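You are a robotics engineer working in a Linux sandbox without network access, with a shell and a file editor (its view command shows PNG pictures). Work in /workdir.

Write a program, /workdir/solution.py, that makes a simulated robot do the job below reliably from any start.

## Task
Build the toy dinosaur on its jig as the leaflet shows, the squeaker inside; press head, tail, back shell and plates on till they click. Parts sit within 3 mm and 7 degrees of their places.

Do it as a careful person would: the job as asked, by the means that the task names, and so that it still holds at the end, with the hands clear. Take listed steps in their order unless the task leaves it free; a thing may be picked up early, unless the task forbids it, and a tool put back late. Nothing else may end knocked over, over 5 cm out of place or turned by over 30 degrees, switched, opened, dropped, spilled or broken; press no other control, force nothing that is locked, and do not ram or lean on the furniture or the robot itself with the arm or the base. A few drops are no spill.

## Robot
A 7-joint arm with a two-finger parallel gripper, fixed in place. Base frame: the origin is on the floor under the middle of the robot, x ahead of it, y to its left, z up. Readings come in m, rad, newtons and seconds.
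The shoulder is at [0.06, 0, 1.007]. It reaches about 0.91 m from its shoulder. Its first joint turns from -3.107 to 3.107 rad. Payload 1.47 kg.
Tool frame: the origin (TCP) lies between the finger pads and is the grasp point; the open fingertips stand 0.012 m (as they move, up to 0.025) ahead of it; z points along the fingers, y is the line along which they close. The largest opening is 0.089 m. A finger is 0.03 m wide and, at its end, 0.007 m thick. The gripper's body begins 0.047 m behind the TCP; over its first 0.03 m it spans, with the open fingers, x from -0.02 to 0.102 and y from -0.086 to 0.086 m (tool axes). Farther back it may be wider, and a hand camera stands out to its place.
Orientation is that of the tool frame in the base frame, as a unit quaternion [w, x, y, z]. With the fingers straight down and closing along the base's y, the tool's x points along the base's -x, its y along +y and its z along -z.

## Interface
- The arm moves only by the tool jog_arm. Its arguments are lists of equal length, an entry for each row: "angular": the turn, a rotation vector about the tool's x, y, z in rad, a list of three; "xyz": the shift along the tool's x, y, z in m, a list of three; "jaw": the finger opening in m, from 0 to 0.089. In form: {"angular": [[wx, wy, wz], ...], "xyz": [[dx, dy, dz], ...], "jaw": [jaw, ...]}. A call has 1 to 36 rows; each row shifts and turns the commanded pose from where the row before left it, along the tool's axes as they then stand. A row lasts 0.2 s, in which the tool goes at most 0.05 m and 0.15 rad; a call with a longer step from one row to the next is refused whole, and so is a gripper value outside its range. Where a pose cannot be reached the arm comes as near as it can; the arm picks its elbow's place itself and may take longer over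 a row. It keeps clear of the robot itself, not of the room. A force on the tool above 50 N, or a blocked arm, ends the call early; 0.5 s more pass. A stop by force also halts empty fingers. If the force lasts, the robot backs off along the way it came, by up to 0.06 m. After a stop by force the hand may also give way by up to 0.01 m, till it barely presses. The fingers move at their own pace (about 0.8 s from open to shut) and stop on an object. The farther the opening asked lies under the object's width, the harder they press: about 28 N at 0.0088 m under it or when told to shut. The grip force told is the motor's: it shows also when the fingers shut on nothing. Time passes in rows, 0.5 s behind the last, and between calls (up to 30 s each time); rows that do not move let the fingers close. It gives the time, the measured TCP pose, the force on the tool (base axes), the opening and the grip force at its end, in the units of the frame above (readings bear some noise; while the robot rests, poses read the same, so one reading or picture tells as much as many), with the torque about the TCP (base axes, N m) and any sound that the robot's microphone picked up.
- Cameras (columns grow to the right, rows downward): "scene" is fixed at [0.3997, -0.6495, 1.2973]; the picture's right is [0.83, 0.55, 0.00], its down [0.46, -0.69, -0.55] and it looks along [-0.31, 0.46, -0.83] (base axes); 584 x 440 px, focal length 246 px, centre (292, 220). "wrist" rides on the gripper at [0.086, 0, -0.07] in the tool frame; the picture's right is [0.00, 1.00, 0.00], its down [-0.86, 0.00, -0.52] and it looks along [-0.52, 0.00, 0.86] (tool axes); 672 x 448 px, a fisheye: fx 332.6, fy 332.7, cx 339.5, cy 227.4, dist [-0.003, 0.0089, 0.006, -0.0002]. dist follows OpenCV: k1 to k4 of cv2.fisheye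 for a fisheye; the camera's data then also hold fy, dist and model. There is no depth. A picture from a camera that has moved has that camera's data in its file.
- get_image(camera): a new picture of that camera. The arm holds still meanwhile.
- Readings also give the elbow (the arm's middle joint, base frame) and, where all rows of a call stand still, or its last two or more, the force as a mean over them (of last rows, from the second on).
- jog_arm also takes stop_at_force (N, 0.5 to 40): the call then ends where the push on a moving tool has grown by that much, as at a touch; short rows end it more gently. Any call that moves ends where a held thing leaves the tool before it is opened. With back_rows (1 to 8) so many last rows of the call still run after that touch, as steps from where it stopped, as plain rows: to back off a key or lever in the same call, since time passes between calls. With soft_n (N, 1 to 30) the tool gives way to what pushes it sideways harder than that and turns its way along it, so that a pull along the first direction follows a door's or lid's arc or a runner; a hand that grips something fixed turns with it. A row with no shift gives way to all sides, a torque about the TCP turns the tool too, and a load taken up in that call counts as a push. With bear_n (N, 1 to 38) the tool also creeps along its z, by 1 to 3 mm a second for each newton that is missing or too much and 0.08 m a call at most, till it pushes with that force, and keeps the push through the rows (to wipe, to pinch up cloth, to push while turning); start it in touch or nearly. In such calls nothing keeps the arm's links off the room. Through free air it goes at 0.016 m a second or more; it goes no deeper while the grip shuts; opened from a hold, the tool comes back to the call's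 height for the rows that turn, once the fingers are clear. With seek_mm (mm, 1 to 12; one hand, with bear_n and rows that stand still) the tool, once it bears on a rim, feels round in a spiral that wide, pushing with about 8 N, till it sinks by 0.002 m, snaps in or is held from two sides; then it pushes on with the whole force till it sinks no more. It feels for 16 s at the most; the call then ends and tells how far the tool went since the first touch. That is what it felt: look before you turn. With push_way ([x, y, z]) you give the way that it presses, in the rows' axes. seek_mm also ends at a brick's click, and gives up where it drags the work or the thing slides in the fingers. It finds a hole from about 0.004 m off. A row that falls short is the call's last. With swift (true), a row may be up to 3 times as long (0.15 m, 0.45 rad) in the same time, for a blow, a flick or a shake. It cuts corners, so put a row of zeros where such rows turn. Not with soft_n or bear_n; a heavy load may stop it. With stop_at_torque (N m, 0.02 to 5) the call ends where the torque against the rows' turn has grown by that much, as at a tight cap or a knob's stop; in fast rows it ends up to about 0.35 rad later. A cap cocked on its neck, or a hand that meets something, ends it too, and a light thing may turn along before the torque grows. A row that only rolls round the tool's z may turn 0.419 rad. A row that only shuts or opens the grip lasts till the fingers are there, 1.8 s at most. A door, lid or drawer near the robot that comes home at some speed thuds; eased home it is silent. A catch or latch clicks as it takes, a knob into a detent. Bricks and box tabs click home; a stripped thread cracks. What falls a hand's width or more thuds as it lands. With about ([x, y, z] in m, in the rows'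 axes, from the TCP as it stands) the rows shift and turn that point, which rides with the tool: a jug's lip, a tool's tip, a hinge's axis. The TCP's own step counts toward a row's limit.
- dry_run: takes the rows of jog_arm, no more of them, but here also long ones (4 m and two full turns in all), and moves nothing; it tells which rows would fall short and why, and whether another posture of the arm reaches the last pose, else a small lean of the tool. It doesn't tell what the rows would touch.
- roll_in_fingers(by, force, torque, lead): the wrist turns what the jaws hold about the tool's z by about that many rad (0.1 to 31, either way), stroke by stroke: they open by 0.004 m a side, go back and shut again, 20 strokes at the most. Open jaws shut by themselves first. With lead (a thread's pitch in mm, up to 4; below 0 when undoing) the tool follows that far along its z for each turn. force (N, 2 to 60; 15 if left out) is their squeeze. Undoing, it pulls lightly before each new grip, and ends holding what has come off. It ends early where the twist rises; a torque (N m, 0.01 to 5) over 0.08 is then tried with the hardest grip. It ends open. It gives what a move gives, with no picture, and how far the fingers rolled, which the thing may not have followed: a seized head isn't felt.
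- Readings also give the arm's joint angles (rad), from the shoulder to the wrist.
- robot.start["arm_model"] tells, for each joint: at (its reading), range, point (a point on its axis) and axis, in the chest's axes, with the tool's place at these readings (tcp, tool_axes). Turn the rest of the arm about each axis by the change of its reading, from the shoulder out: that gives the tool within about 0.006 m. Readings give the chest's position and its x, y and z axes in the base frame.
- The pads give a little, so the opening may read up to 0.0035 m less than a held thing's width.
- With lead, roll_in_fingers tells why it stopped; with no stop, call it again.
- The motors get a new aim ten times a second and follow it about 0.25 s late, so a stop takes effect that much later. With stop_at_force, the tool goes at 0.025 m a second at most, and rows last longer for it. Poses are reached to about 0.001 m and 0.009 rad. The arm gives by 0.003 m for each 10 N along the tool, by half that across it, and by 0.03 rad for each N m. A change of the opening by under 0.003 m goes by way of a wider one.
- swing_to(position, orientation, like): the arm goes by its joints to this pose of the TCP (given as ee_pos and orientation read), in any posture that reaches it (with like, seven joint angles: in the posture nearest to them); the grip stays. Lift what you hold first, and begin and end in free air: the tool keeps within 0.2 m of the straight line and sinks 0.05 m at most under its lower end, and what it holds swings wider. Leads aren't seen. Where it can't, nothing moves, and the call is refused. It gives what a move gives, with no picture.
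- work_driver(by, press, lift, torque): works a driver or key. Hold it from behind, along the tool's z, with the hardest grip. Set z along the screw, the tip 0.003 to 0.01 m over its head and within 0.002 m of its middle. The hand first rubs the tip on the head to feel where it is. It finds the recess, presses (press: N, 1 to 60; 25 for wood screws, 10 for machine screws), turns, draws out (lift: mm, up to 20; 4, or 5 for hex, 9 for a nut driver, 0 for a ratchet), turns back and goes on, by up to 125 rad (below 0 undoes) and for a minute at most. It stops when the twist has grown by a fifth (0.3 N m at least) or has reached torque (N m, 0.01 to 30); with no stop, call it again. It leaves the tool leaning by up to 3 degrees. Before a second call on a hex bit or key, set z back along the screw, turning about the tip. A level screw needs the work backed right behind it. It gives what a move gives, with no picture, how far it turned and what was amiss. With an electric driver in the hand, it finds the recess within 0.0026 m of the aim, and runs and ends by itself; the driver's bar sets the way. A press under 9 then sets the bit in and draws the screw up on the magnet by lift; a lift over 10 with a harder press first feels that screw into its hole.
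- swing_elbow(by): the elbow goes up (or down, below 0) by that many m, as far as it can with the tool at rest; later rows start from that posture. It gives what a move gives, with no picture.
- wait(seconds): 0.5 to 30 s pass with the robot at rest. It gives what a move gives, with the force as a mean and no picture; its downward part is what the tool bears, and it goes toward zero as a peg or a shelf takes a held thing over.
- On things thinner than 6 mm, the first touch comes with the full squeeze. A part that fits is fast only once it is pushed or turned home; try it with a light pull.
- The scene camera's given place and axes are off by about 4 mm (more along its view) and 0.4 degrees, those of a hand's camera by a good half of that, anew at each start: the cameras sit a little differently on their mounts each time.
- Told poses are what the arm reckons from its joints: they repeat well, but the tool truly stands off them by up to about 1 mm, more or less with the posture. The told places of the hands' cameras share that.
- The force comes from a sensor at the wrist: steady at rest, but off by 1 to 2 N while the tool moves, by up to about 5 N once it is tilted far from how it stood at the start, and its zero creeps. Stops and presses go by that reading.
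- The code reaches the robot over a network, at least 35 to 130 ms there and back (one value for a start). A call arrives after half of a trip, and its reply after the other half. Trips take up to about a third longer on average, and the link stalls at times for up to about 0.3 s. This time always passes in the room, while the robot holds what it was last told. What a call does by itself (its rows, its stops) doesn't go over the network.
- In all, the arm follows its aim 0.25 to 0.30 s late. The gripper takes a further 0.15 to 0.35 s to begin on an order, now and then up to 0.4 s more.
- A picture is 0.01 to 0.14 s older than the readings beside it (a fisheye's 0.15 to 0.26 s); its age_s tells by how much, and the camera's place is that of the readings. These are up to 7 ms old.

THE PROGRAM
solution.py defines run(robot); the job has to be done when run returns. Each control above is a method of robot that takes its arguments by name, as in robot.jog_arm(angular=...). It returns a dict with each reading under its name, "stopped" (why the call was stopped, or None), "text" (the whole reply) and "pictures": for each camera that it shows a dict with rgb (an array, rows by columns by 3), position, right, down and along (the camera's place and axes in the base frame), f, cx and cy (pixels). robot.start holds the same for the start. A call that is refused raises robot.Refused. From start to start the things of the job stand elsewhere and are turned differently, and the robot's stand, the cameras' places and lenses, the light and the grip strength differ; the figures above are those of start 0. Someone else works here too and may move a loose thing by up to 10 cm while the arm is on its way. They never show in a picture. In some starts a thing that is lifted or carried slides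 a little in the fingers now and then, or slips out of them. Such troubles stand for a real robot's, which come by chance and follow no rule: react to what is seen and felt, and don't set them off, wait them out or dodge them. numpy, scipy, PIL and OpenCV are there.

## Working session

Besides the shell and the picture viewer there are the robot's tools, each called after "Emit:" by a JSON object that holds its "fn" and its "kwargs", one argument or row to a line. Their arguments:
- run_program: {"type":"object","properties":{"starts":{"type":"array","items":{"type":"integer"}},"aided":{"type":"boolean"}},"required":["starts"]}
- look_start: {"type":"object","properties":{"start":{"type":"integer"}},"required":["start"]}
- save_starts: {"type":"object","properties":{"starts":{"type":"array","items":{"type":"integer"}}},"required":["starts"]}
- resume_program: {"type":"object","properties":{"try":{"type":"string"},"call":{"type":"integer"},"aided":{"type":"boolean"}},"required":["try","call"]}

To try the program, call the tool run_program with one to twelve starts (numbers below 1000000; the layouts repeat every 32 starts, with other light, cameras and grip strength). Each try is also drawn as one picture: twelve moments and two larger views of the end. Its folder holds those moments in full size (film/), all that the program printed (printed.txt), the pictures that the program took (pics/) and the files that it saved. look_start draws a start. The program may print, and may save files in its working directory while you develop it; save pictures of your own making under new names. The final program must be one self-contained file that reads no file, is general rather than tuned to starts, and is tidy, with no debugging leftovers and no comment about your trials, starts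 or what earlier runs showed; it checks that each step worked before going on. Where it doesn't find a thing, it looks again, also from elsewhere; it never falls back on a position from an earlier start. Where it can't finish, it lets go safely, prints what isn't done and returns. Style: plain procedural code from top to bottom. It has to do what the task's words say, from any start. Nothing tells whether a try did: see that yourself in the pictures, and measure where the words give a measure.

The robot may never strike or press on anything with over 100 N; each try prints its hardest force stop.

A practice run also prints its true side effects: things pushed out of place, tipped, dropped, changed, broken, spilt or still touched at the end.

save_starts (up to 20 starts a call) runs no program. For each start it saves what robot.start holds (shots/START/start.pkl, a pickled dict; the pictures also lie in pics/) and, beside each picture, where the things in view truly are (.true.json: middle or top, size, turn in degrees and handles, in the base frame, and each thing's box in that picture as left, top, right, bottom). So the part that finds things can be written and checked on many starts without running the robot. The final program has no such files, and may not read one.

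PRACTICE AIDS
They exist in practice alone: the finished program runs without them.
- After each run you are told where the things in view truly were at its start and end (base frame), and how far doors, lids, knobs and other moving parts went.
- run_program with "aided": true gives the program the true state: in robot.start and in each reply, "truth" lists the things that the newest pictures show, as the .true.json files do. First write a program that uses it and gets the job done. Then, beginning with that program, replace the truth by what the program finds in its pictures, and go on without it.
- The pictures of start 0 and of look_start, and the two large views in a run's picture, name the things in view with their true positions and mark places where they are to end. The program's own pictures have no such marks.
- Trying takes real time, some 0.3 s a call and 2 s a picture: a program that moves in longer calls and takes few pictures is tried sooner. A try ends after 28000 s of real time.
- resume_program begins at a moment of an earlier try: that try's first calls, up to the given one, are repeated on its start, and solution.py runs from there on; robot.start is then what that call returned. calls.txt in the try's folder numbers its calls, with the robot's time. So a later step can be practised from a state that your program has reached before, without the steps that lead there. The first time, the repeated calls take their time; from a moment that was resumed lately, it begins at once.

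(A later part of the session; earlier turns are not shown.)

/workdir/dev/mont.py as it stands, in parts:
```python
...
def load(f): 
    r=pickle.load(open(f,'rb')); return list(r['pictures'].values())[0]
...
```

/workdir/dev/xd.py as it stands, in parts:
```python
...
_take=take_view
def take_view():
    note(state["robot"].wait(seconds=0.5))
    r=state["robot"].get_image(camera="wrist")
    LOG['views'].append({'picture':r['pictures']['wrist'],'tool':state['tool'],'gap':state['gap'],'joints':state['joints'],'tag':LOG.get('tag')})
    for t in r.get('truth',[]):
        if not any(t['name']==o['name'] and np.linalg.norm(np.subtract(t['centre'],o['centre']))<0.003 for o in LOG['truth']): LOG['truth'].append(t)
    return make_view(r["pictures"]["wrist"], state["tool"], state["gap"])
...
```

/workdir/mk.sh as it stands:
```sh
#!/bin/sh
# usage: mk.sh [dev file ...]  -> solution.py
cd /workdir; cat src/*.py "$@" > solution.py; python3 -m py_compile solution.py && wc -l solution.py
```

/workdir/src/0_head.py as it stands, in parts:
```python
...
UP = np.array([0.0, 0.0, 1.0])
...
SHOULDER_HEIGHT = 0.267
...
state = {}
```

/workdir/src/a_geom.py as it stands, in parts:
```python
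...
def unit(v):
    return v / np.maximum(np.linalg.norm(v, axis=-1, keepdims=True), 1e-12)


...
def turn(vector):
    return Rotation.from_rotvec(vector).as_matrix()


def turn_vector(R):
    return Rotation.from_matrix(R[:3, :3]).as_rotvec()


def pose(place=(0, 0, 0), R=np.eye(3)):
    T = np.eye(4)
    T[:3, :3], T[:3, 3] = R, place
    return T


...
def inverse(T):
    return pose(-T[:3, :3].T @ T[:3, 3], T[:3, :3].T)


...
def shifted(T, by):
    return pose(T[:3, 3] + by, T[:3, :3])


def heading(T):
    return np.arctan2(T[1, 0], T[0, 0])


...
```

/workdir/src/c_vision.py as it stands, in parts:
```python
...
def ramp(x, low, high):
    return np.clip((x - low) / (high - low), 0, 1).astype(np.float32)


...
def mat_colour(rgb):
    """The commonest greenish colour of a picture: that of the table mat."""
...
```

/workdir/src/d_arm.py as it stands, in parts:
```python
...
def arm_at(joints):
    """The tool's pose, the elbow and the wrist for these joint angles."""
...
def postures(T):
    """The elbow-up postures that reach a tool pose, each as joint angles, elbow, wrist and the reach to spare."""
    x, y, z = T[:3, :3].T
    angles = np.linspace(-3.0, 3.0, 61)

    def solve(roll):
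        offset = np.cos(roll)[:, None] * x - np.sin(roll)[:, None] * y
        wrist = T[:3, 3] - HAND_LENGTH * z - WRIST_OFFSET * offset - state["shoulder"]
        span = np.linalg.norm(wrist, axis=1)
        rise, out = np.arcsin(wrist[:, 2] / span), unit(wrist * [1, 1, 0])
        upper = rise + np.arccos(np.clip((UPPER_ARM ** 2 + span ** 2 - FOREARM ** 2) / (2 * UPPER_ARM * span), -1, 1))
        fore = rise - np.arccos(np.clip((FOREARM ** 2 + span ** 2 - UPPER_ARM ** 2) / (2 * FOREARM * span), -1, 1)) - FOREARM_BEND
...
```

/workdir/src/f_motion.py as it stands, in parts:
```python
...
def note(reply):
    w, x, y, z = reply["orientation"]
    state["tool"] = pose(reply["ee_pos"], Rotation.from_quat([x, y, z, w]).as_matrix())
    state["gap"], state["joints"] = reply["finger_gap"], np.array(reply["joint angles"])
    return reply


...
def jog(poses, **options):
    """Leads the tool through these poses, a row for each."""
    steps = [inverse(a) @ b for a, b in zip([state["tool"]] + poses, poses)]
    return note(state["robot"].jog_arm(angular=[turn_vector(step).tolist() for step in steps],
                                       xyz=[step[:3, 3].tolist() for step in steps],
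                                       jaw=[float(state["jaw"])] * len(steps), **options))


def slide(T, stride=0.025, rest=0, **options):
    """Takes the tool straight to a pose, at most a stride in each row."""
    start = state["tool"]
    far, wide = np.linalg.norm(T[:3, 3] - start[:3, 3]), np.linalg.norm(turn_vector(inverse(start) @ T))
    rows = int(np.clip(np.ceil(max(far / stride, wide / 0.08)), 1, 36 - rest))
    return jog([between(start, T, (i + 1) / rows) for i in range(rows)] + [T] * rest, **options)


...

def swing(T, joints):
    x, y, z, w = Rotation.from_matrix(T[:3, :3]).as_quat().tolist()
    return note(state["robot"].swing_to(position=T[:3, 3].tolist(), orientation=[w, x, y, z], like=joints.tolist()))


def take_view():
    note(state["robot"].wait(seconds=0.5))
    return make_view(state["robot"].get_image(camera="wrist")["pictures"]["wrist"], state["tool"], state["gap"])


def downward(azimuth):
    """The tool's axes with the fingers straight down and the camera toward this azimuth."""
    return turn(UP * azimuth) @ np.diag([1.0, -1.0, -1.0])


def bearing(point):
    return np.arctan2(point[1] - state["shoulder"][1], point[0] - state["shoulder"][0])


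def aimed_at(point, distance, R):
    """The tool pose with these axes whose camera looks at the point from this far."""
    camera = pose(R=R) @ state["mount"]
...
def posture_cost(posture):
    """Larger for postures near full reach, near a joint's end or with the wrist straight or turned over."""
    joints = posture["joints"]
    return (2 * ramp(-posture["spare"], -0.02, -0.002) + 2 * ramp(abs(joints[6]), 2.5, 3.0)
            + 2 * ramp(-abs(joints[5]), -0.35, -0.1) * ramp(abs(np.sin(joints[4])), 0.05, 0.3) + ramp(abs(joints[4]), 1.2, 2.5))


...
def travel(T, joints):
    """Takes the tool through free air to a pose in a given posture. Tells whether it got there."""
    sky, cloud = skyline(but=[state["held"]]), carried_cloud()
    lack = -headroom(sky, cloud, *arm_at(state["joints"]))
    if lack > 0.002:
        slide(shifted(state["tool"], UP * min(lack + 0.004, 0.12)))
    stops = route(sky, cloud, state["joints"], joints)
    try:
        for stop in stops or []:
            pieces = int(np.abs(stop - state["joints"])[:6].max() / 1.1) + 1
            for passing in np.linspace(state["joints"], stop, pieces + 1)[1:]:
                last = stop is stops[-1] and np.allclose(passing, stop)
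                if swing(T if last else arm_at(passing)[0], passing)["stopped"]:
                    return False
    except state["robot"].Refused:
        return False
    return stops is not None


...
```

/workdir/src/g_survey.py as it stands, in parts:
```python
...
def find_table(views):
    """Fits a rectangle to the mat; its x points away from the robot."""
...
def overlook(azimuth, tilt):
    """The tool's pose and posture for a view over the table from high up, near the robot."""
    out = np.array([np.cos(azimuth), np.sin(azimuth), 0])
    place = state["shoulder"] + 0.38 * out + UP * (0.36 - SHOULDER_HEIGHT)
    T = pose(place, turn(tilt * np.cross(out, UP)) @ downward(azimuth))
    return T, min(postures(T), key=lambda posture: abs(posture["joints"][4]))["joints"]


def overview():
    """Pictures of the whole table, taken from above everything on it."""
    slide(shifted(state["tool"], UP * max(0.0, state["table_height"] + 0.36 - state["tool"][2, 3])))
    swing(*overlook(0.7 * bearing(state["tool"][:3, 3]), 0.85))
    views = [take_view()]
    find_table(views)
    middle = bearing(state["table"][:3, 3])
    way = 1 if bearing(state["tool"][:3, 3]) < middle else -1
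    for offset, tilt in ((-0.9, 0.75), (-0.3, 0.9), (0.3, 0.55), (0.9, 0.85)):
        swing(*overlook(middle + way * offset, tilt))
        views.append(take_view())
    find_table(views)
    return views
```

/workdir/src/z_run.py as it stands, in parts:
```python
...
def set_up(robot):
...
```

Emit:
{"fn": "run_program", "kwargs": {
  "starts": [33,36],
  "aided": true
}}

```text
start 33: the program crashed; ended at 2 s after 1 calls; force stops 0; side effects: none; picture: runs/012_start33/film.png
truly, at the start (base frame, m): figure jig middle [0.534, 0.187, 0.75], turned -45.0 degrees; cream belly shell middle [0.263, 0.519, 0.763], turned -177.0 degrees; dinosaur leg middle [0.63, 0.322, 0.754], turned 19.0 degrees; dinosaur leg middle [0.758, 0.219, 0.754], turned 110.0 degrees; dinosaur leg middle [0.472, 0.118, 0.754], turned 139.0 degrees; dinosaur leg middle [0.785, 0.064, 0.757], turned -125.0 degrees; black squeaker middle [0.48, 0.023, 0.752], turned 19.0 degrees; dinosaur head middle [0.359, 0.44, 0.759], turned -18.0 degrees; dinosaur tail middle [0.452, 0.33, 0.759], turned -88.0 degrees; teal back shell middle [0.284, 0.234, 0.761], turned 105.0 degrees; medium red back plate middle [0.626, 0.379, 0.758], turned -176.0 degrees; large red back plate middle [0.757, 0.036, 0.769], turned -44.0 degrees; medium red back plate middle [0.761, -0.134, 0.745], turned 45.0 degrees; tray of dinosaur shells middle [0.355, 0.388, 0.747], turned -46.0 degrees
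truly, at the end (base frame, m): figure jig middle [0.534, 0.187, 0.75], turned -45.0 degrees; cream belly shell middle [0.263, 0.519, 0.763], turned -177.0 degrees; dinosaur leg middle [0.63, 0.322, 0.754], turned 19.0 degrees; dinosaur leg middle [0.758, 0.219, 0.754], turned 110.0 degrees; dinosaur leg middle [0.472, 0.118, 0.754], turned 139.0 degrees; dinosaur leg middle [0.785, 0.064, 0.757], turned -125.0 degrees; black squeaker middle [0.48, 0.023, 0.752], turned 19.0 degrees; dinosaur head middle [0.359, 0.44, 0.759], turned -18.0 degrees; dinosaur tail middle [0.452, 0.33, 0.759], turned -88.0 degrees; teal back shell middle [0.284, 0.234, 0.761], turned 105.0 degrees; medium red back plate middle [0.626, 0.379, 0.758], turned -176.0 degrees; large red back plate middle [0.757, 0.036, 0.769], turned -44.0 degrees; medium red back plate middle [0.761, -0.134, 0.745], turned 45.0 degrees; tray of dinosaur shells middle [0.355, 0.388, 0.747], turned -46.0 degrees
Traceback (most recent call last):
  File "solution.py", line 958, in run
    LOG['tag']='over'; views=overview(); print('table',state['table'][:3,3],np.degrees(heading(state['table'])),state['table_size'],state['joints'])
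                             ~~~~~~~~^^
  File "solution.py", line 912, in overview
    swing(*overlook(0.7 * bearing(state["tool"][:3, 3]), 0.85))
           ~~~~~~~~^^^^^^^^^^^^^^^^^^^^^^^^^^^^^^^^^^^^^^^^^^^
  File "solution.py", line 906, in overlook
    return T, min(postures(T), key=lambda posture: abs(posture["joints"][4]))["joints"]
              ~~~^^^^^^^^^^^^^^^^^^^^^^^^^^^^^^^^^^^^^^^^^^^^^^^^^^^^^^^^^^^^
ValueError: min() iterable argument is empty

start 36: the program crashed; ended at 7 s after 5 calls; force stops 0; side effects: none; picture: runs/012_start36/film.png
truly, at the start (base frame, m): figure jig middle [0.389, -0.254, 0.75], turned -178.0 degrees; cream belly shell middle [0.339, 0.047, 0.763], turned -100.0 degrees; dinosaur leg middle [0.573, -0.17, 0.754], turned 138.0 degrees; dinosaur leg middle [0.381, -0.347, 0.754], turned -139.0 degrees; dinosaur leg middle [0.359, -0.617, 0.754], turned 142.0 degrees; dinosaur leg middle [0.556, -0.499, 0.757], turned -52.0 degrees; black squeaker middle [0.425, -0.46, 0.758], turned -89.0 degrees; dinosaur head middle [0.476, -0.023, 0.759], turned 60.0 degrees; dinosaur tail middle [0.583, -0.034, 0.755], turned -89.0 degrees; teal back shell middle [0.484, 0.109, 0.765], turned -107.0 degrees; small red back plate middle [0.579, -0.226, 0.754], turned -67.0 degrees; medium red back plate middle [0.636, -0.414, 0.758], turned -163.0 degrees; large red back plate middle [0.518, -0.505, 0.769], turned -90.0 degrees; medium red back plate middle [0.456, -0.5, 0.764], turned 32.0 degrees; white parts board middle [0.46, -0.505, 0.749], turned -90.0 degrees
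truly, at the end (base frame, m): figure jig middle [0.389, -0.254, 0.75], turned -178.0 degrees; cream belly shell middle [0.339, 0.047, 0.763], turned -100.0 degrees; dinosaur leg middle [0.573, -0.17, 0.754], turned 138.0 degrees; dinosaur leg middle [0.381, -0.347, 0.754], turned -139.0 degrees; dinosaur leg middle [0.359, -0.617, 0.754], turned 142.0 degrees; dinosaur leg middle [0.556, -0.499, 0.757], turned -52.0 degrees; black squeaker middle [0.425, -0.46, 0.758], turned -89.0 degrees; dinosaur head middle [0.476, -0.023, 0.759], turned 60.0 degrees; dinosaur tail middle [0.583, -0.034, 0.755], turned -89.0 degrees; teal back shell middle [0.484, 0.109, 0.765], turned -107.0 degrees; small red back plate middle [0.579, -0.226, 0.754], turned -67.0 degrees; medium red back plate middle [0.636, -0.414, 0.758], turned -163.0 degrees; large red back plate middle [0.518, -0.505, 0.769], turned -90.0 degrees; medium red back plate middle [0.456, -0.5, 0.764], turned 32.0 degrees; small red back plate middle [0.638, -0.626, 0.754], turned 153.0 degrees
Traceback (most recent call last):
  File "solution.py", line 958, in run
    LOG['tag']='over'; views=overview(); print('table',state['table'][:3,3],np.degrees(heading(state['table'])),state['table_size'],state['joints'])
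                             ~~~~~~~~^^
  File "solution.py", line 918, in overview
    swing(*overlook(middle + way * offset, tilt))
    ~~~~~^^^^^^^^^^^^^^^^^^^^^^^^^^^^^^^^^^^^^^^^
  File "solution.py", line 756, in swing
    return note(state["robot"].swing_to(position=T[:3, 3].tolist(), orientation=[w, x, y, z], like=joints.tolist()))
                ~~~~~~~~~~~~~~~~~~~~~~~^^^^^^^^^^^^^^^^^^^^^^^^^^^^^^^^^^^^^^^^^^^^^^^^^^^^^^^^^^^^^^^^^^^^^^^^^^^^
Refused: it found no way there; nothing moved
```

```bash
cd /workdir; sed -i 's/angles = np.linspace(-3.0, 3.0, 61)/angles = np.arange(-3.05, 3.06, 0.1)/' src/d_arm.py; cat > dev/x4.py <<'EOF'
def run(robot):
    set_up(robot)
    slide(shifted(state["tool"], UP * 0.08))
    def attempt(az,tilt,r=0.38,z=0.36,side=0):
        out = np.array([np.cos(az), np.sin(az), 0])
        T = pose(state["shoulder"] + r * out + UP * (z - SHOULDER_HEIGHT), turn(tilt * np.cross(out, UP)) @ downward(az+side))
        P=postures(T)
        if not P: print(az,tilt,r,z,side,'no IK'); return
        q=min(P, key=lambda p: abs(p["joints"][4]))["joints"]; q0=state['joints']
        mid=arm_at((q+q0)/2)[0][:3,3]; dev=np.linalg.norm(np.cross(unit(T[:3,3]-state['tool'][:3,3]),mid-state['tool'][:3,3]))
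        try:
            r_=swing(T,q); print(az,tilt,r,z,side,'ok',q,state['joints'],r_['time_s'],r_['stopped'],'dev',round(dev,2))
        except robot.Refused as e: print(az,tilt,r,z,side,'REFUSED',q,'dev',round(dev,2),e)
    attempt(0,0.3)
    for t in (0.55,0.7,0.8,0.9,1.0): attempt(0,t)
    for az in (-0.6,0.6,-0.9,1.2): attempt(az,0.7)
    for t in (0.55,0.75,0.9): attempt(0,t,0.44)
    attempt(0,0,0.35,0.3)
    for side in (0,1.5,2.8):
        for r in (0.3,0.25,0.22,0.19): attempt(0,0,r,0.12,side)
    attempt(0,0,0.35,0.3)
    for t in (0.5,0.8,1.1):
        for side in (0,2.8): attempt(0,t,0.45,0.3,side)
    for t in (-0.4,-0.8,-1.1):
        for side in (0,2.8): attempt(0,t,0.33,0.3,side)
EOF
./mk.sh dev/xd.py dev/x4.py
```

```text
979 solution.py
```

Emit:
{"fn": "run_program", "kwargs": {
  "starts": [47],
  "aided": true
}}

```text
start 47: the program ran to its end; ended at 90 s after 40 calls; force stops 0; side effects: none; picture: runs/013_start47/film.png
truly, at the start (base frame, m): figure jig middle [0.415, 0.23, 0.75], turned 96.0 degrees; cream belly shell middle [0.113, 0.514, 0.762], turned -113.0 degrees; dinosaur leg middle [0.674, 0.349, 0.754], turned -151.0 degrees; dinosaur leg middle [0.609, 0.231, 0.754], turned 119.0 degrees; dinosaur leg middle [0.539, 0.31, 0.754], turned -162.0 degrees; dinosaur leg middle [0.776, 0.193, 0.754], turned -58.0 degrees; black squeaker middle [0.718, 0.011, 0.758], turned -132.0 degrees; dinosaur head middle [0.58, 0.413, 0.755], turned 144.0 degrees; dinosaur tail middle [0.493, 0.499, 0.755], turned 165.0 degrees; teal back shell middle [0.257, 0.582, 0.765], turned -51.0 degrees; medium red back plate middle [0.727, 0.299, 0.758], turned 49.0 degrees; large red back plate middle [0.723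, 0.15, 0.769], turned -45.0 degrees; medium red back plate middle [0.557, 0.033, 0.758], turned 170.0 degrees; small red back plate middle [0.677, 0.088, 0.76], turned 174.0 degrees; white parts board middle [0.682, 0.109, 0.749], turned -45.0 degrees
truly, at the end (base frame, m): figure jig middle [0.415, 0.23, 0.75], turned 96.0 degrees; cream belly shell middle [0.113, 0.514, 0.762], turned -113.0 degrees; dinosaur leg middle [0.674, 0.349, 0.754], turned -151.0 degrees; dinosaur leg middle [0.609, 0.231, 0.754], turned 119.0 degrees; dinosaur leg middle [0.539, 0.31, 0.754], turned -162.0 degrees; dinosaur leg middle [0.776, 0.193, 0.754], turned -58.0 degrees; black squeaker middle [0.718, 0.011, 0.758], turned -132.0 degrees; dinosaur head middle [0.58, 0.413, 0.755], turned 144.0 degrees; dinosaur tail middle [0.493, 0.499, 0.755], turned 165.0 degrees; teal back shell middle [0.257, 0.582, 0.765], turned -51.0 degrees; white parts board middle [0.682, 0.109, 0.749], turned -45.0 degrees
0.    0.86 -1.5 ] [ 0.02 -0.66 -0.02  2.94 -0.02  0.86 -1.49] 33.9 None dev 0.0
0 0 0.22 0.12 1.5 ok [ 0.   -0.82  0.    3.02  0.    0.94 -1.5 ] [ 0.02 -0.82 -0.02  3.02 -0.02  0.94 -1.49] 34.9 None dev 0.0
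0 0 0.19 0.12 1.5 ok [ 0.   -1.03  0.    3.1   0.    1.07 -1.5 ] [ 0.02 -1.03 -0.02  3.1  -0.02  1.07 -1.49] 35.9 None dev 0.0
0 0 0.3 0.12 2.8 ok [ 0.   -0.42  0.    2.78  0.    0.78 -2.8 ] [ 0.04 -0.43 -0.04  2.79 -0.03  0.78 -2.78] 38.1 None dev 0.01
0 0 0.25 0.12 2.8 ok [ 0.   -0.65  0.    2.93  0.    0.86 -2.8 ] [ 0.04 -0.66 -0.04  2.94 -0.04  0.86 -2.77] 39.3 None dev 0.0
0 0 0.22 0.12 2.8 ok [ 0.   -0.82  0.    3.02  0.    0.94 -2.8 ] [ 0.02 -0.83 -0.02  3.02 -0.02  0.94 -2.78] 40.3 None dev 0.0
0 0 0.19 0.12 2.8 ok [ 0.   -1.03  0.    3.1   0.    1.07 -2.8 ] [ 0.   -1.03 -0.    3.1  -0.    1.07 -2.8 ] 41.3 None dev 0.0
0 0 0.35 0.3 0 ok [ 0.   -0.44  0.    2.25  0.    1.33 -0.  ] [-0.01 -0.44  0.01  2.25  0.    1.33  0.  ] 45.2 None dev 0.01
0 0.5 0.45 0.3 0 ok [ 0.   -0.44  0.    2.45  0.    0.64 -0.  ] [-0.01 -0.45  0.01  2.45  0.    0.64 -0.  ] 46.7 None dev 0.01
0 0.5 0.45 0.3 2.8 ok [ 0.   -0.44  0.    2.45  0.    0.64 -2.8 ] [ 0.03 -0.44 -0.03  2.45 -0.01  0.64 -2.79] 50.6 None dev 0.0
0 0.8 0.45 0.3 0 ok [ 0.   -0.55  0.    2.71  0.    0.18 -0.  ] [-0.01 -0.55  0.02  2.71  0.05  0.18 -0.04] 54.5 None dev 0.0
0 0.8 0.45 0.3 2.8 ok [ 0.   -0.55  0.    2.71  0.    0.18 -2.8 ] [ 0.04 -0.55 -0.06  2.71 -0.1   0.18 -2.72] 58.3 None dev 0.0
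0 1.1 0.45 0.3 0 ok [ 0.   -0.48  0.    2.9   0.   -0.38 -0.  ] [-0.01 -0.48  0.01  2.9   0.01 -0.39  0.  ] 62.2 None dev 0.01
0 1.1 0.45 0.3 2.8 ok [ 0.   -0.48  0.    2.9   0.   -0.38 -2.8 ] [-0.04 -0.47  0.01  2.9  -0.09 -0.39 -2.72] 66.0 None dev 0.0
0 -0.4 0.33 0.3 0 ok [ 0.   -0.16  0.    1.98 -0.    1.73 -0.  ] [-0.06 -0.16  0.06  1.98  0.    1.73 -0.01] 69.8 None dev 0.06
0 -0.4 0.33 0.3 2.8 ok [ 0.   -0.16  0.    1.98  0.    1.73 -2.8 ] [ 0.04 -0.16 -0.04  1.98 -0.01  1.73 -2.79] 73.8 None dev 0.0
0 -0.8 0.33 0.3 0 ok [ 0.    0.18  0.    1.67 -0.    2.09 -0.  ] [ 0.04  0.18 -0.05  1.67  0.01  2.09 -0.01] 77.7 None dev 0.0
0 -0.8 0.33 0.3 2.8 ok [ 0.    0.18  0.    1.67  0.    2.09 -2.8 ] [-0.06  0.18  0.07  1.67 -0.01  2.09 -2.79] 81.6 None dev 0.0
0 -1.1 0.33 0.3 0 ok [ 0.    0.41  0.    1.48 -0.    2.35 -0.  ] [ 0.01  0.41 -0.01  1.48 -0.    2.35 -0.  ] 85.5 None dev 0.0
0 -1.1 0.33 0.3 2.8 ok [ 0.    0.41  0.    1.48  0.    2.35 -2.8 ] [-0.03  0.41  0.04  1.48 -0.    2.35 -2.79] 89.5 None dev 0.0
```

```bash
cd /workdir; cat runs/013*/printed.txt
```

```text
0 0.3 0.38 0.36 0 ok [ 0.   -0.58  0.    2.28  0.    1.14 -0.  ] [ 0.   -0.58  0.    2.28 -0.    1.13  0.  ] 5.6 None dev 0.02
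0 0.55 0.38 0.36 0 ok [ 0.   -0.76  0.    2.51  0.    0.84 -0.  ] [-0.   -0.76  0.01  2.51 -0.01  0.85  0.01] 6.7 None dev 0.0
0 0.7 0.38 0.36 0 ok [ 0.   -0.86  0.    2.65  0.    0.66 -0.  ] [ 0.   -0.87  0.    2.65 -0.    0.65  0.01] 7.7 None dev 0.0
0 0.8 0.38 0.36 0 ok [ 0.   -0.92  0.    2.74  0.    0.52 -0.  ] [-0.   -0.92  0.01  2.73 -0.01  0.53  0.01] 8.6 None dev 0.0
0 0.9 0.38 0.36 0 ok [ 0.   -0.97  0.    2.82  0.    0.38 -0.  ] [ 0.   -0.96  0.    2.82 -0.    0.39  0.01] 9.6 None dev 0.0
0 1.0 0.38 0.36 0 ok [ 0.   -1.    0.    2.91  0.    0.23 -0.  ] [ 0.   -1.    0.    2.91 -0.    0.23  0.01] 10.5 None dev 0.0
-0.6 0.7 0.38 0.36 0 ok [-0.6  -0.86  0.    2.65  0.    0.66 -0.  ] [-0.59 -0.86 -0.01  2.65 -0.01  0.65  0.01] 12.0 None dev 0.02
0.6 0.7 0.38 0.36 0 ok [ 0.6  -0.86  0.    2.65 -0.    0.66 -0.  ] [ 0.59 -0.86  0.01  2.65  0.01  0.66 -0.  ] 14.1 None dev 0.07
-0.9 0.7 0.38 0.36 0 ok [-0.9  -0.86  0.    2.65 -0.    0.66  0.  ] [-0.88 -0.86 -0.02  2.64 -0.02  0.66  0.01] 16.6 None dev 0.1
1.2 0.7 0.38 0.36 0 ok [ 1.2  -0.86  0.    2.65 -0.    0.66  0.  ] [ 1.18 -0.86  0.02  2.65  0.03  0.65 -0.02] 19.7 None dev 0.19
0 0.55 0.44 0.36 0 ok [ 0.   -0.54  0.    2.37  0.    0.76 -0.  ] [ 0.01 -0.54 -0.    2.37 -0.01  0.75  0.01] 22.0 None dev 0.07
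0 0.75 0.44 0.36 0 ok [ 0.   -0.64  0.    2.56  0.    0.47 -0.  ] [ 0.   -0.64 -0.    2.56 -0.01  0.47  0.01] 23.1 None dev 0.0
0 0.9 0.44 0.36 0 ok [ 0.   -0.68  0.    2.69  0.    0.24 -0.  ] [-0.   -0.68  0.    2.68 -0.01  0.24  0.01] 24.1 None dev 0.0
0 0 0.35 0.3 0 ok [ 0.   -0.44  0.    2.25  0.    1.33 -0.  ] [ 0.01 -0.44 -0.    2.26 -0.    1.32  0.01] 26.1 None dev 0.02
0 0 0.3 0.12 0 ok [ 0.   -0.42  0.    2.78  0.    0.78 -0.  ] [ 0.   -0.42 -0.    2.78 -0.    0.78  0.01] 27.5 None dev 0.01
0 0 0.25 0.12 0 ok [ 0.   -0.65  0.    2.93  0.    0.86 -0.  ] [ 0.   -0.66 -0.    2.94 -0.01  0.86  0.01] 28.5 None dev 0.0
0 0 0.22 0.12 0 ok [ 0.   -0.82  0.    3.02  0.    0.94 -0.  ] [ 0.   -0.83 -0.    3.02 -0.01  0.94  0.01] 29.5 None dev 0.0
0 0 0.19 0.12 0 ok [ 0.   -1.03  0.    3.1   0.    1.07 -0.  ] [ 0.01 -1.03 -0.    3.1  -0.    1.07  0.01] 30.5 None dev 0.0
0 0 0.3 0.12 1.5 ok [ 0.   -0.42  0.    2.78  0.    0.78 -1.5 ] [ 0.02 -0.42 -0.02  2.78 -0.01  0.78 -1.49] 32.9 None dev 0.01
0 0 0.25 0.12 1.5 ok [ 0.   -0.65  0.    2.93  0.    0.86 -1.5 ] [ 0.02 -0.66 -0.02  2.94 -0.02  0.86 -1.49] 33.9 None dev 0.0
0 0 0.22 0.12 1.5 ok [ 0.   -0.82  0.    3.02  0.    0.94 -1.5 ] [ 0.02 -0.82 -0.02  3.02 -0.02  0.94 -1.49] 34.9 None dev 0.0
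0 0 0.19 0.12 1.5 ok [ 0.   -1.03  0.    3.1   0.    1.07 -1.5 ] [ 0.02 -1.03 -0.02  3.1  -0.02  1.07 -1.49] 35.9 None dev 0.0
0 0 0.3 0.12 2.8 ok [ 0.   -0.42  0.    2.78  0.    0.78 -2.8 ] [ 0.04 -0.43 -0.04  2.79 -0.03  0.78 -2.78] 38.1 None dev 0.01
0 0 0.25 0.12 2.8 ok [ 0.   -0.65  0.    2.93  0.    0.86 -2.8 ] [ 0.04 -0.66 -0.04  2.94 -0.04  0.86 -2.77] 39.3 None dev 0.0
0 0 0.22 0.12 2.8 ok [ 0.   -0.82  0.    3.02  0.    0.94 -2.8 ] [ 0.02 -0.83 -0.02  3.02 -0.02  0.94 -2.78] 40.3 None dev 0.0
0 0 0.19 0.12 2.8 ok [ 0.   -1.03  0.    3.1   0.    1.07 -2.8 ] [ 0.   -1.03 -0.    3.1  -0.    1.07 -2.8 ] 41.3 None dev 0.0
0 0 0.35 0.3 0 ok [ 0.   -0.44  0.    2.25  0.    1.33 -0.  ] [-0.01 -0.44  0.01  2.25  0.    1.33  0.  ] 45.2 None dev 0.01
0 0.5 0.45 0.3 0 ok [ 0.   -0.44  0.    2.45  0.    0.64 -0.  ] [-0.01 -0.45  0.01  2.45  0.    0.64 -0.  ] 46.7 None dev 0.01
0 0.5 0.45 0.3 2.8 ok [ 0.   -0.44  0.    2.45  0.    0.64 -2.8 ] [ 0.03 -0.44 -0.03  2.45 -0.01  0.64 -2.79] 50.6 None dev 0.0
0 0.8 0.45 0.3 0 ok [ 0.   -0.55  0.    2.71  0.    0.18 -0.  ] [-0.01 -0.55  0.02  2.71  0.05  0.18 -0.04] 54.5 None dev 0.0
0 0.8 0.45 0.3 2.8 ok [ 0.   -0.55  0.    2.71  0.    0.18 -2.8 ] [ 0.04 -0.55 -0.06  2.71 -0.1   0.18 -2.72] 58.3 None dev 0.0
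0 1.1 0.45 0.3 0 ok [ 0.   -0.48  0.    2.9   0.   -0.38 -0.  ] [-0.01 -0.48  0.01  2.9   0.01 -0.39  0.  ] 62.2 None dev 0.01
0 1.1 0.45 0.3 2.8 ok [ 0.   -0.48  0.    2.9   0.   -0.38 -2.8 ] [-0.04 -0.47  0.01  2.9  -0.09 -0.39 -2.72] 66.0 None dev 0.0
0 -0.4 0.33 0.3 0 ok [ 0.   -0.16  0.    1.98 -0.    1.73 -0.  ] [-0.06 -0.16  0.06  1.98  0.    1.73 -0.01] 69.8 None dev 0.06
0 -0.4 0.33 0.3 2.8 ok [ 0.   -0.16  0.    1.98  0.    1.73 -2.8 ] [ 0.04 -0.16 -0.04  1.98 -0.01  1.73 -2.79] 73.8 None dev 0.0
0 -0.8 0.33 0.3 0 ok [ 0.    0.18  0.    1.67 -0.    2.09 -0.  ] [ 0.04  0.18 -0.05  1.67  0.01  2.09 -0.01] 77.7 None dev 0.0
0 -0.8 0.33 0.3 2.8 ok [ 0.    0.18  0.    1.67  0.    2.09 -2.8 ] [-0.06  0.18  0.07  1.67 -0.01  2.09 -2.79] 81.6 None dev 0.0
0 -1.1 0.33 0.3 0 ok [ 0.    0.41  0.    1.48 -0.    2.35 -0.  ] [ 0.01  0.41 -0.01  1.48 -0.    2.35 -0.  ] 85.5 None dev 0.0
0 -1.1 0.33 0.3 2.8 ok [ 0.    0.41  0.    1.48  0.    2.35 -2.8 ] [-0.03  0.41  0.04  1.48 -0.    2.35 -2.79] 89.5 None dev 0.0
```

```bash
cd /workdir; ls runs/012_start36/pics; cat runs/012_start36/calls.txt; cat runs/012_start36/pics/*wrist.json | head -30
```

```text
000_scene.json
000_scene.png
000_wrist.json
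000_wrist.png
005_wrist.json
005_wrist.png
1 2.3 s jog_arm
2 5.6 s swing_to
3 6.7 s wait
4 6.8 s get_image
{"position": [0.223, -0.3547, 1.0607], "right": [-0.0002, 1.0, -0.0015], "down": [0.8554, 0.001, 0.5181], "along": [0.5181, -0.0012, -0.8554], "f": 332.6, "cx": 339.5, "cy": 227.4, "fy": 332.7, "dist": [-0.003, 0.0089, 0.006, -0.0002], "model": "fisheye", "age_s": 0.228}{"position": [0.3612, -0.2387, 1.2097], "right": [-0.6226, -0.7825, -0.0005], "down": [-0.7463, 0.5939, -0.3005], "along": [0.2356, -0.1867, -0.9537], "f": 332.6, "cx": 339.5, "cy": 227.4, "fy": 332.7, "dist": [-0.003, 0.0089, 0.006, -0.0002], "model": "fisheye", "age_s": 0.217}
```

View /workdir/runs/012_start36/film.png

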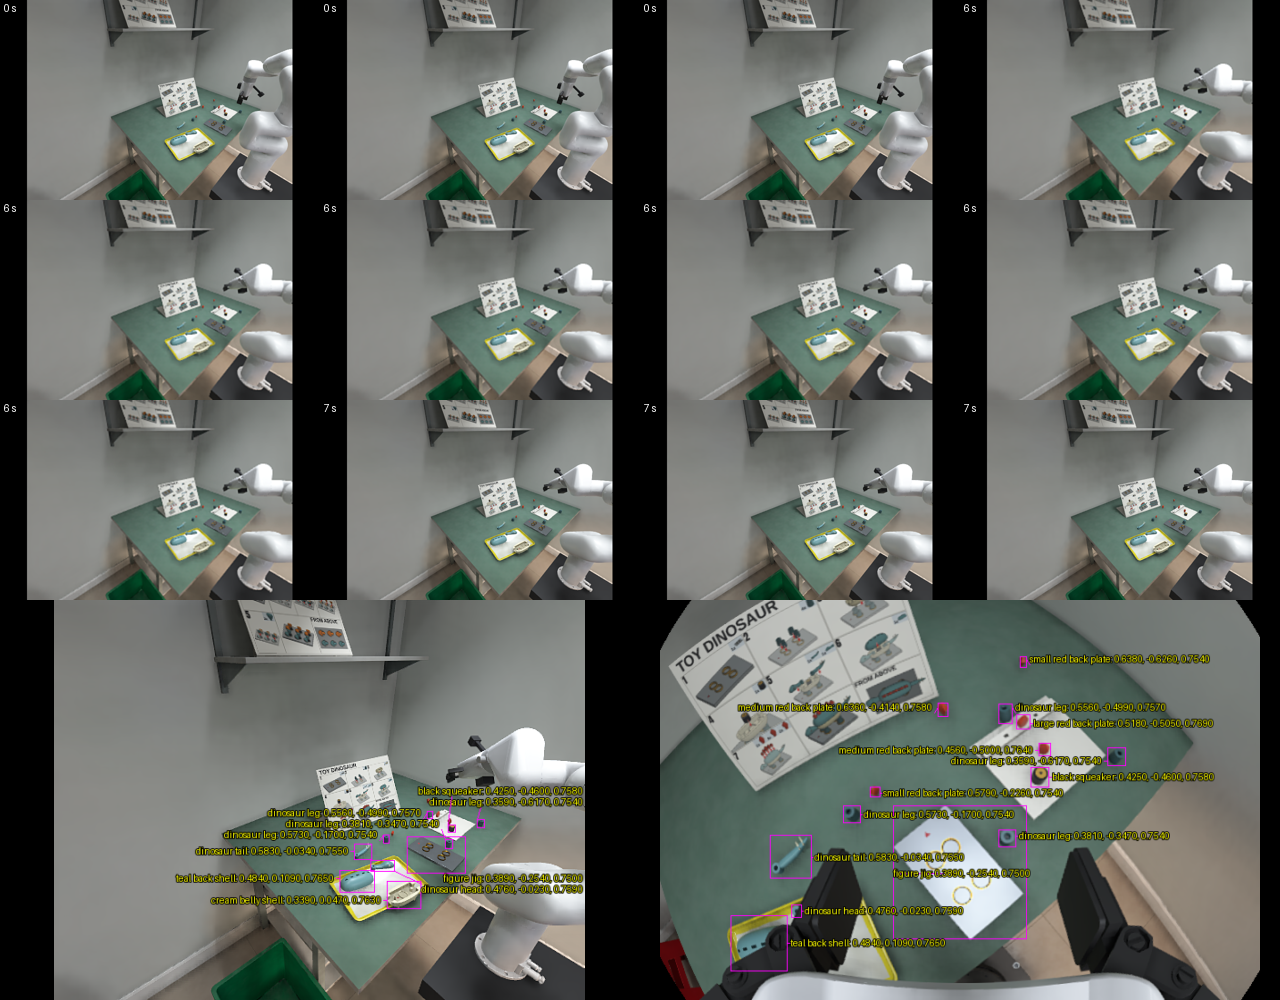

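```bash
cd /workdir; cat > dev/x4.py <<'EOF'
def run(robot):
    set_up(robot); state['mat']=mat_colour(robot.start['pictures']['wrist']['rgb'])
    slide(shifted(state["tool"], UP * max(0.0, state["table_height"] + 0.36 - state["tool"][2, 3])))
    swing(*overlook(0.7 * bearing(state["tool"][:3, 3]), 0.85)); print(state['joints'])
    views = [take_view()]
    find_table(views); print(state['table'][:3,3],heading(state['table']),state['table_size'])
    middle = bearing(state["table"][:3, 3]); print(middle)
    for az in (-0.9,-1.1,-1.3,-1.5,-1.1,0,0.5,1,1.3,1.6):
        T,q=overlook(az,0.75); d=inverse(state['tool'])@T
        r=robot.dry_run(angular=[turn_vector(d).tolist()],xyz=[d[:3,3].tolist()],jaw=[0.089]); print(az,r['text'][:400])
        try: swing(T,q); print('ok',state['joints'])
        except robot.Refused as e: print('refused',q,e)
EOF
./mk.sh dev/xd.py dev/x4.py
```

```text
966 solution.py
```

Emit:
{"fn": "run_program", "kwargs": {
  "starts": [36],
  "aided": true
}}

```text
start 36: the program ran to its end; ended at 16 s after 24 calls; force stops 0; side effects: none; picture: runs/014_start36/film.png
truly, at the start (base frame, m): figure jig middle [0.389, -0.254, 0.75], turned -178.0 degrees; cream belly shell middle [0.339, 0.047, 0.763], turned -100.0 degrees; dinosaur leg middle [0.573, -0.17, 0.754], turned 138.0 degrees; dinosaur leg middle [0.381, -0.347, 0.754], turned -139.0 degrees; dinosaur leg middle [0.359, -0.617, 0.754], turned 142.0 degrees; dinosaur leg middle [0.556, -0.499, 0.757], turned -52.0 degrees; black squeaker middle [0.425, -0.46, 0.758], turned -89.0 degrees; dinosaur head middle [0.476, -0.023, 0.759], turned 60.0 degrees; dinosaur tail middle [0.583, -0.034, 0.755], turned -89.0 degrees; teal back shell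 middle [0.484, 0.109, 0.765], turned -107.0 degrees; small red back plate middle [0.579, -0.226, 0.754], turned -67.0 degrees; medium red back plate middle [0.636, -0.414, 0.758], turned -163.0 degrees; large red back plate middle [0.518, -0.505, 0.769], turned -90.0 degrees; medium red back plate middle [0.456, -0.5, 0.764], turned 32.0 degrees; white parts board middle [0.46, -0.505, 0.749], turned -90.0 degrees
truly, at the end (base frame, m): figure jig middle [0.389, -0.254, 0.75], turned -178.0 degrees; cream belly shell middle [0.339, 0.047, 0.763], turned -100.0 degrees; dinosaur leg middle [0.573, -0.17, 0.754], turned 138.0 degrees; dinosaur leg middle [0.381, -0.347, 0.754], turned -139.0 degrees; dinosaur leg middle [0.359, -0.617, 0.754], turned 142.0 degrees; dinosaur leg middle [0.556, -0.499, 0.757], turned -52.0 degrees; black squeaker middle [0.425, -0.46, 0.758], turned -89.0 degrees; dinosaur head middle [0.476, -0.023, 0.759], turned 60.0 degrees; dinosaur tail middle [0.583, -0.034, 0.755], turned -89.0 degrees; teal back shell middle [0.484, 0.109, 0.765], turned -107.0 degrees
[-0.67 -0.95  0.    2.78 -0.01  0.45  0.01]
[ 0.64 -0.28  0.74] -0.1300312370681003 [0.4 0.6]
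-0.4437763444747758
-0.9 every row is in reach
ok [-0.89 -0.89 -0.01  2.69 -0.01  0.59  0.01]
-1.1 every row is in reach
refused [-1.1  -0.89  0.    2.69  0.    0.59 -0.  ] it found no way there; nothing moved
-1.3 every row is in reach
refused [-1.3  -0.89  0.    2.69  0.    0.59 -0.  ] it found no way there; nothing moved
-1.5 every row is in reach
refused [-1.5  -0.89  0.    2.69  0.    0.59 -0.  ] it found no way there; nothing moved
-1.1 every row is in reach
refused [-1.1  -0.89  0.    2.69  0.    0.59 -0.  ] it found no way there; nothing moved
0 every row is in reach
ok [-0.01 -0.89  0.01  2.69  0.    0.59  0.  ]
0.5 every row is in reach
ok [ 0.49 -0.89  0.01  2.69  0.01  0.59 -0.01]
1 every row is in reach
ok [ 0.99 -0.89  0.01  2.69  0.02  0.59 -0.01]
1.3 every row is in reach
ok [ 1.28 -0.89  0.01  2.69  0.02  0.59 -0.02]
1.6 every row is in reach
ok [ 1.58 -0.89  0.02  2.69  0.03  0.59 -0.01]
```

```bash
cd /workdir; cat runs/014*/printed.txt
```

```text
[-0.67 -0.95  0.    2.78 -0.01  0.45  0.01]
[ 0.64 -0.28  0.74] -0.1300312370681003 [0.4 0.6]
-0.4437763444747758
-0.9 every row is in reach
ok [-0.89 -0.89 -0.01  2.69 -0.01  0.59  0.01]
-1.1 every row is in reach
refused [-1.1  -0.89  0.    2.69  0.    0.59 -0.  ] it found no way there; nothing moved
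-1.3 every row is in reach
refused [-1.3  -0.89  0.    2.69  0.    0.59 -0.  ] it found no way there; nothing moved
-1.5 every row is in reach
refused [-1.5  -0.89  0.    2.69  0.    0.59 -0.  ] it found no way there; nothing moved
-1.1 every row is in reach
refused [-1.1  -0.89  0.    2.69  0.    0.59 -0.  ] it found no way there; nothing moved
0 every row is in reach
ok [-0.01 -0.89  0.01  2.69  0.    0.59  0.  ]
0.5 every row is in reach
ok [ 0.49 -0.89  0.01  2.69  0.01  0.59 -0.01]
1 every row is in reach
ok [ 0.99 -0.89  0.01  2.69  0.02  0.59 -0.01]
1.3 every row is in reach
ok [ 1.28 -0.89  0.01  2.69  0.02  0.59 -0.02]
1.6 every row is in reach
ok [ 1.58 -0.89  0.02  2.69  0.03  0.59 -0.01]
```

```bash
cd /workdir; for s in 0 1 2 3 4 5 6 7 8 12 18 22 29; do python3 -c "
import json;d=json.load(open('shots/$s/pics/000_scene.json'));print($s,d['position'],d['along'])"; done; cat runs/012_start36/pics/000_scene.json
```

```text
0 [0.3997, -0.6495, 1.2973] [-0.3067, 0.4615, -0.8324]
1 [0.0508, 0.6496, 1.298] [0.6782, -0.269, -0.6839]
2 [0.3997, 0.4994, 1.2978] [-0.1972, -0.5112, -0.8365]
3 [0.3998, 0.4996, 1.2977] [-0.1051, -0.2993, -0.9484]
4 [0.0506, -0.4997, 1.4573] [0.4475, 0.2532, -0.8577]
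5 [0.3997, 0.4994, 1.4573] [-0.2465, -0.4586, -0.8538]
6 [0.0505, 0.4993, 1.298] [0.4498, -0.5929, -0.668]
7 [0.0506, -0.4997, 1.4578] [0.4824, 0.2605, -0.8363]
8 [0.3999, 0.6494, 1.4578] [-0.0618, -0.4832, -0.8733]
12 [0.0517, 0.6489, 1.4567] [0.5706, -0.3705, -0.7329]
18 [0.0505, 0.6491, 1.2982] [0.4065, -0.7445, -0.5295]
22 [0.2207, 0.6495, 1.4575] [0.5709, -0.3937, -0.7205]
29 [0.4003, -0.6492, 1.2979] [0.2359, 0.6284, -0.7412]
{"position": [0.0508, 0.6493, 1.4578], "right": [-0.6436, -0.7653, 0.0], "down": [-0.3687, 0.3101, -0.8763], "along": [0.6707, -0.564, -0.4817], "f": 291.1, "cx": 292.0, "cy": 220.0, "age_s": 0.046}
```

```bash
cd /workdir; python3 - <<'EOF'
s=open('src/f_motion.py').read()
old=s[s.index('def swing(T, joints):'):s.index('def take_view():')]
new='''def swing(T, joints):
    """Goes to a pose by the joints or, where the robot refuses that, by rows along the same way."""
    x, y, z, w = Rotation.from_matrix(T[:3, :3]).as_quat().tolist()
    try:
        reply = note(state["robot"].swing_to(position=T[:3, 3].tolist(), orientation=[w, x, y, z], like=joints.tolist()))
    except state["robot"].Refused:
        rows = int(np.abs(joints - state["joints"]).sum() / 0.05) + 2
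        way = [arm_at(passing)[0] for passing in np.linspace(state["joints"], joints, rows)[1:]] + [T]
        for first in range(0, len(way), 36):
            reply = jog(way[first:first + 36])
            if reply["stopped"]:
                break
    return not reply["stopped"] and miss(T) < 0.004


def miss(T):
    """How far the tool is from a pose, a radian counting as 0.1 m."""
    return np.linalg.norm(state["tool"][:3, 3] - T[:3, 3]) + 0.1 * np.linalg.norm(turn_vector(inverse(state["tool"]) @ T))


'''
s=s.replace(old,new)
old=s[s.index('    try:\n        for stop in stops or []:'):s.index('    return stops is not None')]
new='''    for stop in stops or []:
        pieces = int(np.abs(stop - state["joints"])[:6].max() / 1.1) + 1
        for passing in np.linspace(state["joints"], stop, pieces + 1)[1:]:
            if not swing(T if np.allclose(passing, joints) else arm_at(passing)[0], passing):
                return False
'''
s=s.replace(old,new)
s=s.replace('''ramp(abs(joints[4]), 1.2, 2.5))''','''ramp(abs(joints[4]), 1.2, 2.5)
            + ramp(-joints[1], 0.55, 0.9))''').replace("or with the wrist straight or turned over.","or with the wrist straight or over.")
open('src/f_motion.py','w').write(s)
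s=open('src/g_survey.py').read()
s=s.replace('0.38 * out','0.42 * out').replace("((-0.9, 0.75), (-0.3, 0.9), (0.3, 0.55), (0.9, 0.85))","((-0.85, 0.65), (-0.3, 0.85), (0.3, 0.5), (0.85, 0.7))")
s=s.replace('''swing(*overlook(0.7 * bearing(state["tool"][:3, 3]), 0.85))''','''swing(*overlook(0.6 * bearing(state["tool"][:3, 3]), 0.75))''')
open('src/g_survey.py','w').write(s)
EOF
./mk.sh dev/xd.py dev/x3.py
```

```text
985 solution.py
```

Emit:
{"fn": "run_program", "kwargs": {
  "starts": [33,36],
  "aided": true
}}

```text
start 33: the program ran to its end; ended at 73 s after 54 calls; force stops 0; side effects: none; picture: runs/015_start33/film.png
truly, at the start (base frame, m): figure jig middle [0.534, 0.187, 0.75], turned -45.0 degrees; cream belly shell middle [0.263, 0.519, 0.763], turned -177.0 degrees; dinosaur leg middle [0.63, 0.322, 0.754], turned 19.0 degrees; dinosaur leg middle [0.758, 0.219, 0.754], turned 110.0 degrees; dinosaur leg middle [0.472, 0.118, 0.754], turned 139.0 degrees; dinosaur leg middle [0.785, 0.064, 0.757], turned -125.0 degrees; black squeaker middle [0.48, 0.023, 0.752], turned 19.0 degrees; dinosaur head middle [0.359, 0.44, 0.759], turned -18.0 degrees; dinosaur tail middle [0.452, 0.33, 0.759], turned -88.0 degrees; teal back shell middle [0.284, 0.234, 0.761], turned 105.0 degrees; medium red back plate middle [0.626, 0.379, 0.758], turned -176.0 degrees; large red back plate middle [0.757, 0.036, 0.769], turned -44.0 degrees; medium red back plate middle [0.761, -0.134, 0.745], turned 45.0 degrees; tray of dinosaur shells middle [0.355, 0.388, 0.747], turned -46.0 degrees
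truly, at the end (base frame, m): figure jig middle [0.534, 0.187, 0.75], turned -45.0 degrees; cream belly shell middle [0.263, 0.519, 0.763], turned -177.0 degrees; dinosaur leg middle [0.63, 0.322, 0.754], turned 19.0 degrees; dinosaur leg middle [0.758, 0.219, 0.754], turned 110.0 degrees; dinosaur leg middle [0.472, 0.118, 0.754], turned 139.0 degrees; dinosaur leg middle [0.785, 0.064, 0.757], turned -125.0 degrees; black squeaker middle [0.48, 0.023, 0.752], turned 19.0 degrees; dinosaur head middle [0.359, 0.44, 0.759], turned -18.0 degrees; dinosaur tail middle [0.452, 0.33, 0.759], turned -88.0 degrees; teal back shell middle [0.284, 0.234, 0.761], turned 105.0 degrees; medium red back plate middle [0.626, 0.379, 0.758], turned -176.0 degrees; large red back plate middle [0.757, 0.036, 0.769], turned -44.0 degrees; medium red back plate middle [0.761, -0.134, 0.745], turned 45.0 degrees; small red back plate middle [0.885, -0.057, 0.754], turned 46.0 degrees; white parts board middle [0.717, -0.006, 0.749], turned -44.0 degrees; dinosaur leaflet middle [0.785, 0.435, 0.873], turned -39.0 degrees
table [0.68 0.34 0.74] 45.00000000000001 [0.42 0.6 ] [-0.34 -0.7  -0.01  2.56 -0.01  0.58  0.  ]
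17 []
jig view True [ 0.4   0.31  0.02  1.97 -0.01  0.87 -0.95] 2.7
jig view True [ 0.35  0.34 -0.    1.93  0.    0.88  0.47] 2.7
jig view True [ 0.35  0.23 -0.03  2.08  0.01  0.83  1.94] 2.3
jig view True [ 0.39 -0.02 -0.05  2.61  0.07  0.2   2.4 ] 2.0
medium red back plate True [-0.21  0.98  0.01  0.9  -0.01  1.25  2.48] 0.0
medium red back plate True [-0.19  0.67 -0.    1.57  0.    0.56  0.  ] 0.34
dinosaur leg True [ 0.09  0.7  -0.    1.49 -0.01  0.6   0.01] 0.35
dinosaur leg True [ 0.07  0.66 -0.01  1.57  0.03  0.56  1.45] 0.35
cream belly shell True [ 1.15  0.4   0.01  1.82 -0.    0.92  1.47] 0.0
cream belly shell True [ 1.17  0.45  0.03  1.74 -0.02  0.95  0.01] 0.0
large red back plate True [ 0.04  0.92 -0.02  0.95  0.02  1.27  1.97] 0.0
large red back plate True [ 0.04  0.58  0.02  1.64 -0.01  0.56  0.01] 0.35

start 36: the program ran to its end; ended at 72 s after 56 calls; force stops 0; side effects: none; picture: runs/015_start36/film.png
truly, at the start (base frame, m): figure jig middle [0.389, -0.254, 0.75], turned -178.0 degrees; cream belly shell middle [0.339, 0.047, 0.763], turned -100.0 degrees; dinosaur leg middle [0.573, -0.17, 0.754], turned 138.0 degrees; dinosaur leg middle [0.381, -0.347, 0.754], turned -139.0 degrees; dinosaur leg middle [0.359, -0.617, 0.754], turned 142.0 degrees; dinosaur leg middle [0.556, -0.499, 0.757], turned -52.0 degrees; black squeaker middle [0.425, -0.46, 0.758], turned -89.0 degrees; dinosaur head middle [0.476, -0.023, 0.759], turned 60.0 degrees; dinosaur tail middle [0.583, -0.034, 0.755], turned -89.0 degrees; teal back shell middle [0.484, 0.109, 0.765], turned -107.0 degrees; small red back plate middle [0.579, -0.226, 0.754], turned -67.0 degrees; medium red back plate middle [0.636, -0.414, 0.758],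 turned -163.0 degrees; large red back plate middle [0.518, -0.505, 0.769], turned -90.0 degrees; medium red back plate middle [0.456, -0.5, 0.764], turned 32.0 degrees; white parts board middle [0.46, -0.505, 0.749], turned -90.0 degrees
truly, at the end (base frame, m): figure jig middle [0.389, -0.254, 0.75], turned -178.0 degrees; cream belly shell middle [0.339, 0.047, 0.763], turned -100.0 degrees; dinosaur leg middle [0.573, -0.17, 0.754], turned 138.0 degrees; dinosaur leg middle [0.381, -0.347, 0.754], turned -139.0 degrees; dinosaur leg middle [0.359, -0.617, 0.754], turned 142.0 degrees; dinosaur leg middle [0.556, -0.499, 0.757], turned -52.0 degrees; black squeaker middle [0.425, -0.46, 0.758], turned -89.0 degrees; dinosaur head middle [0.476, -0.023, 0.759], turned 60.0 degrees; dinosaur tail middle [0.583, -0.034, 0.755], turned -89.0 degrees; teal back shell middle [0.484, 0.109, 0.765], turned -107.0 degrees; medium red back plate middle [0.636, -0.414, 0.758], turned -163.0 degrees; large red back plate middle [0.518, -0.505, 0.769], turned -90.0 degrees; medium red back plate middle [0.456, -0.5, 0.764], turned 32.0 degrees; white parts board middle [0.46, -0.505, 0.749], turned -90.0 degrees; tray of dinosaur shells middle [0.428, 0.057, 0.747], turned -104.0 degrees; dinosaur leaflet middle [0.808, -0.244, 0.873], turned -101.0 degrees
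table [ 0.67 -0.24  0.74] -1.4033418597069752e-14 [0.41 0.59] [ 0.43 -0.7   0.    2.56  0.01  0.57 -0.01]
17 []
jig view True [-0.51  0.03 -0.09  2.34  0.01  0.77 -0.95] 2.6
jig view True [-0.51  0.06 -0.18  2.31  0.02  0.77  0.46] 2.9
jig view True [-0.51 -0.06 -0.21  2.44 -0.02  0.75  1.94] 2.3
jig view True [-0.73 -0.34  0.03  2.93  0.09  0.21  2.37] 2.1
dinosaur leg True [-0.8   0.91 -0.02  1.    0.01  1.23  2.48] 0.0
dinosaur leg True [-0.8   0.62  0.01  1.62 -0.01  0.55  0.01] 0.35
cream belly shell True [ 0.16 -0.43  0.01  2.77  0.01  0.79  0.  ] 0.0
cream belly shell True [ 0.1  -0.5   0.01  2.82  0.    0.81  1.43] 0.0
small red back plate True [-0.83  0.94 -0.    1.31  0.04  0.19  0.45] 0.7
small red back plate True [-0.81  0.93  0.    1.35 -0.09  0.17 -0.9 ] 0.7
dinosaur leg True [-0.79  0.21 -0.02  2.12  0.01  0.81 -0.48] 0.0
dinosaur leg True [-0.79  0.19 -0.07  2.15  0.02  0.81  0.95] 0.0
```

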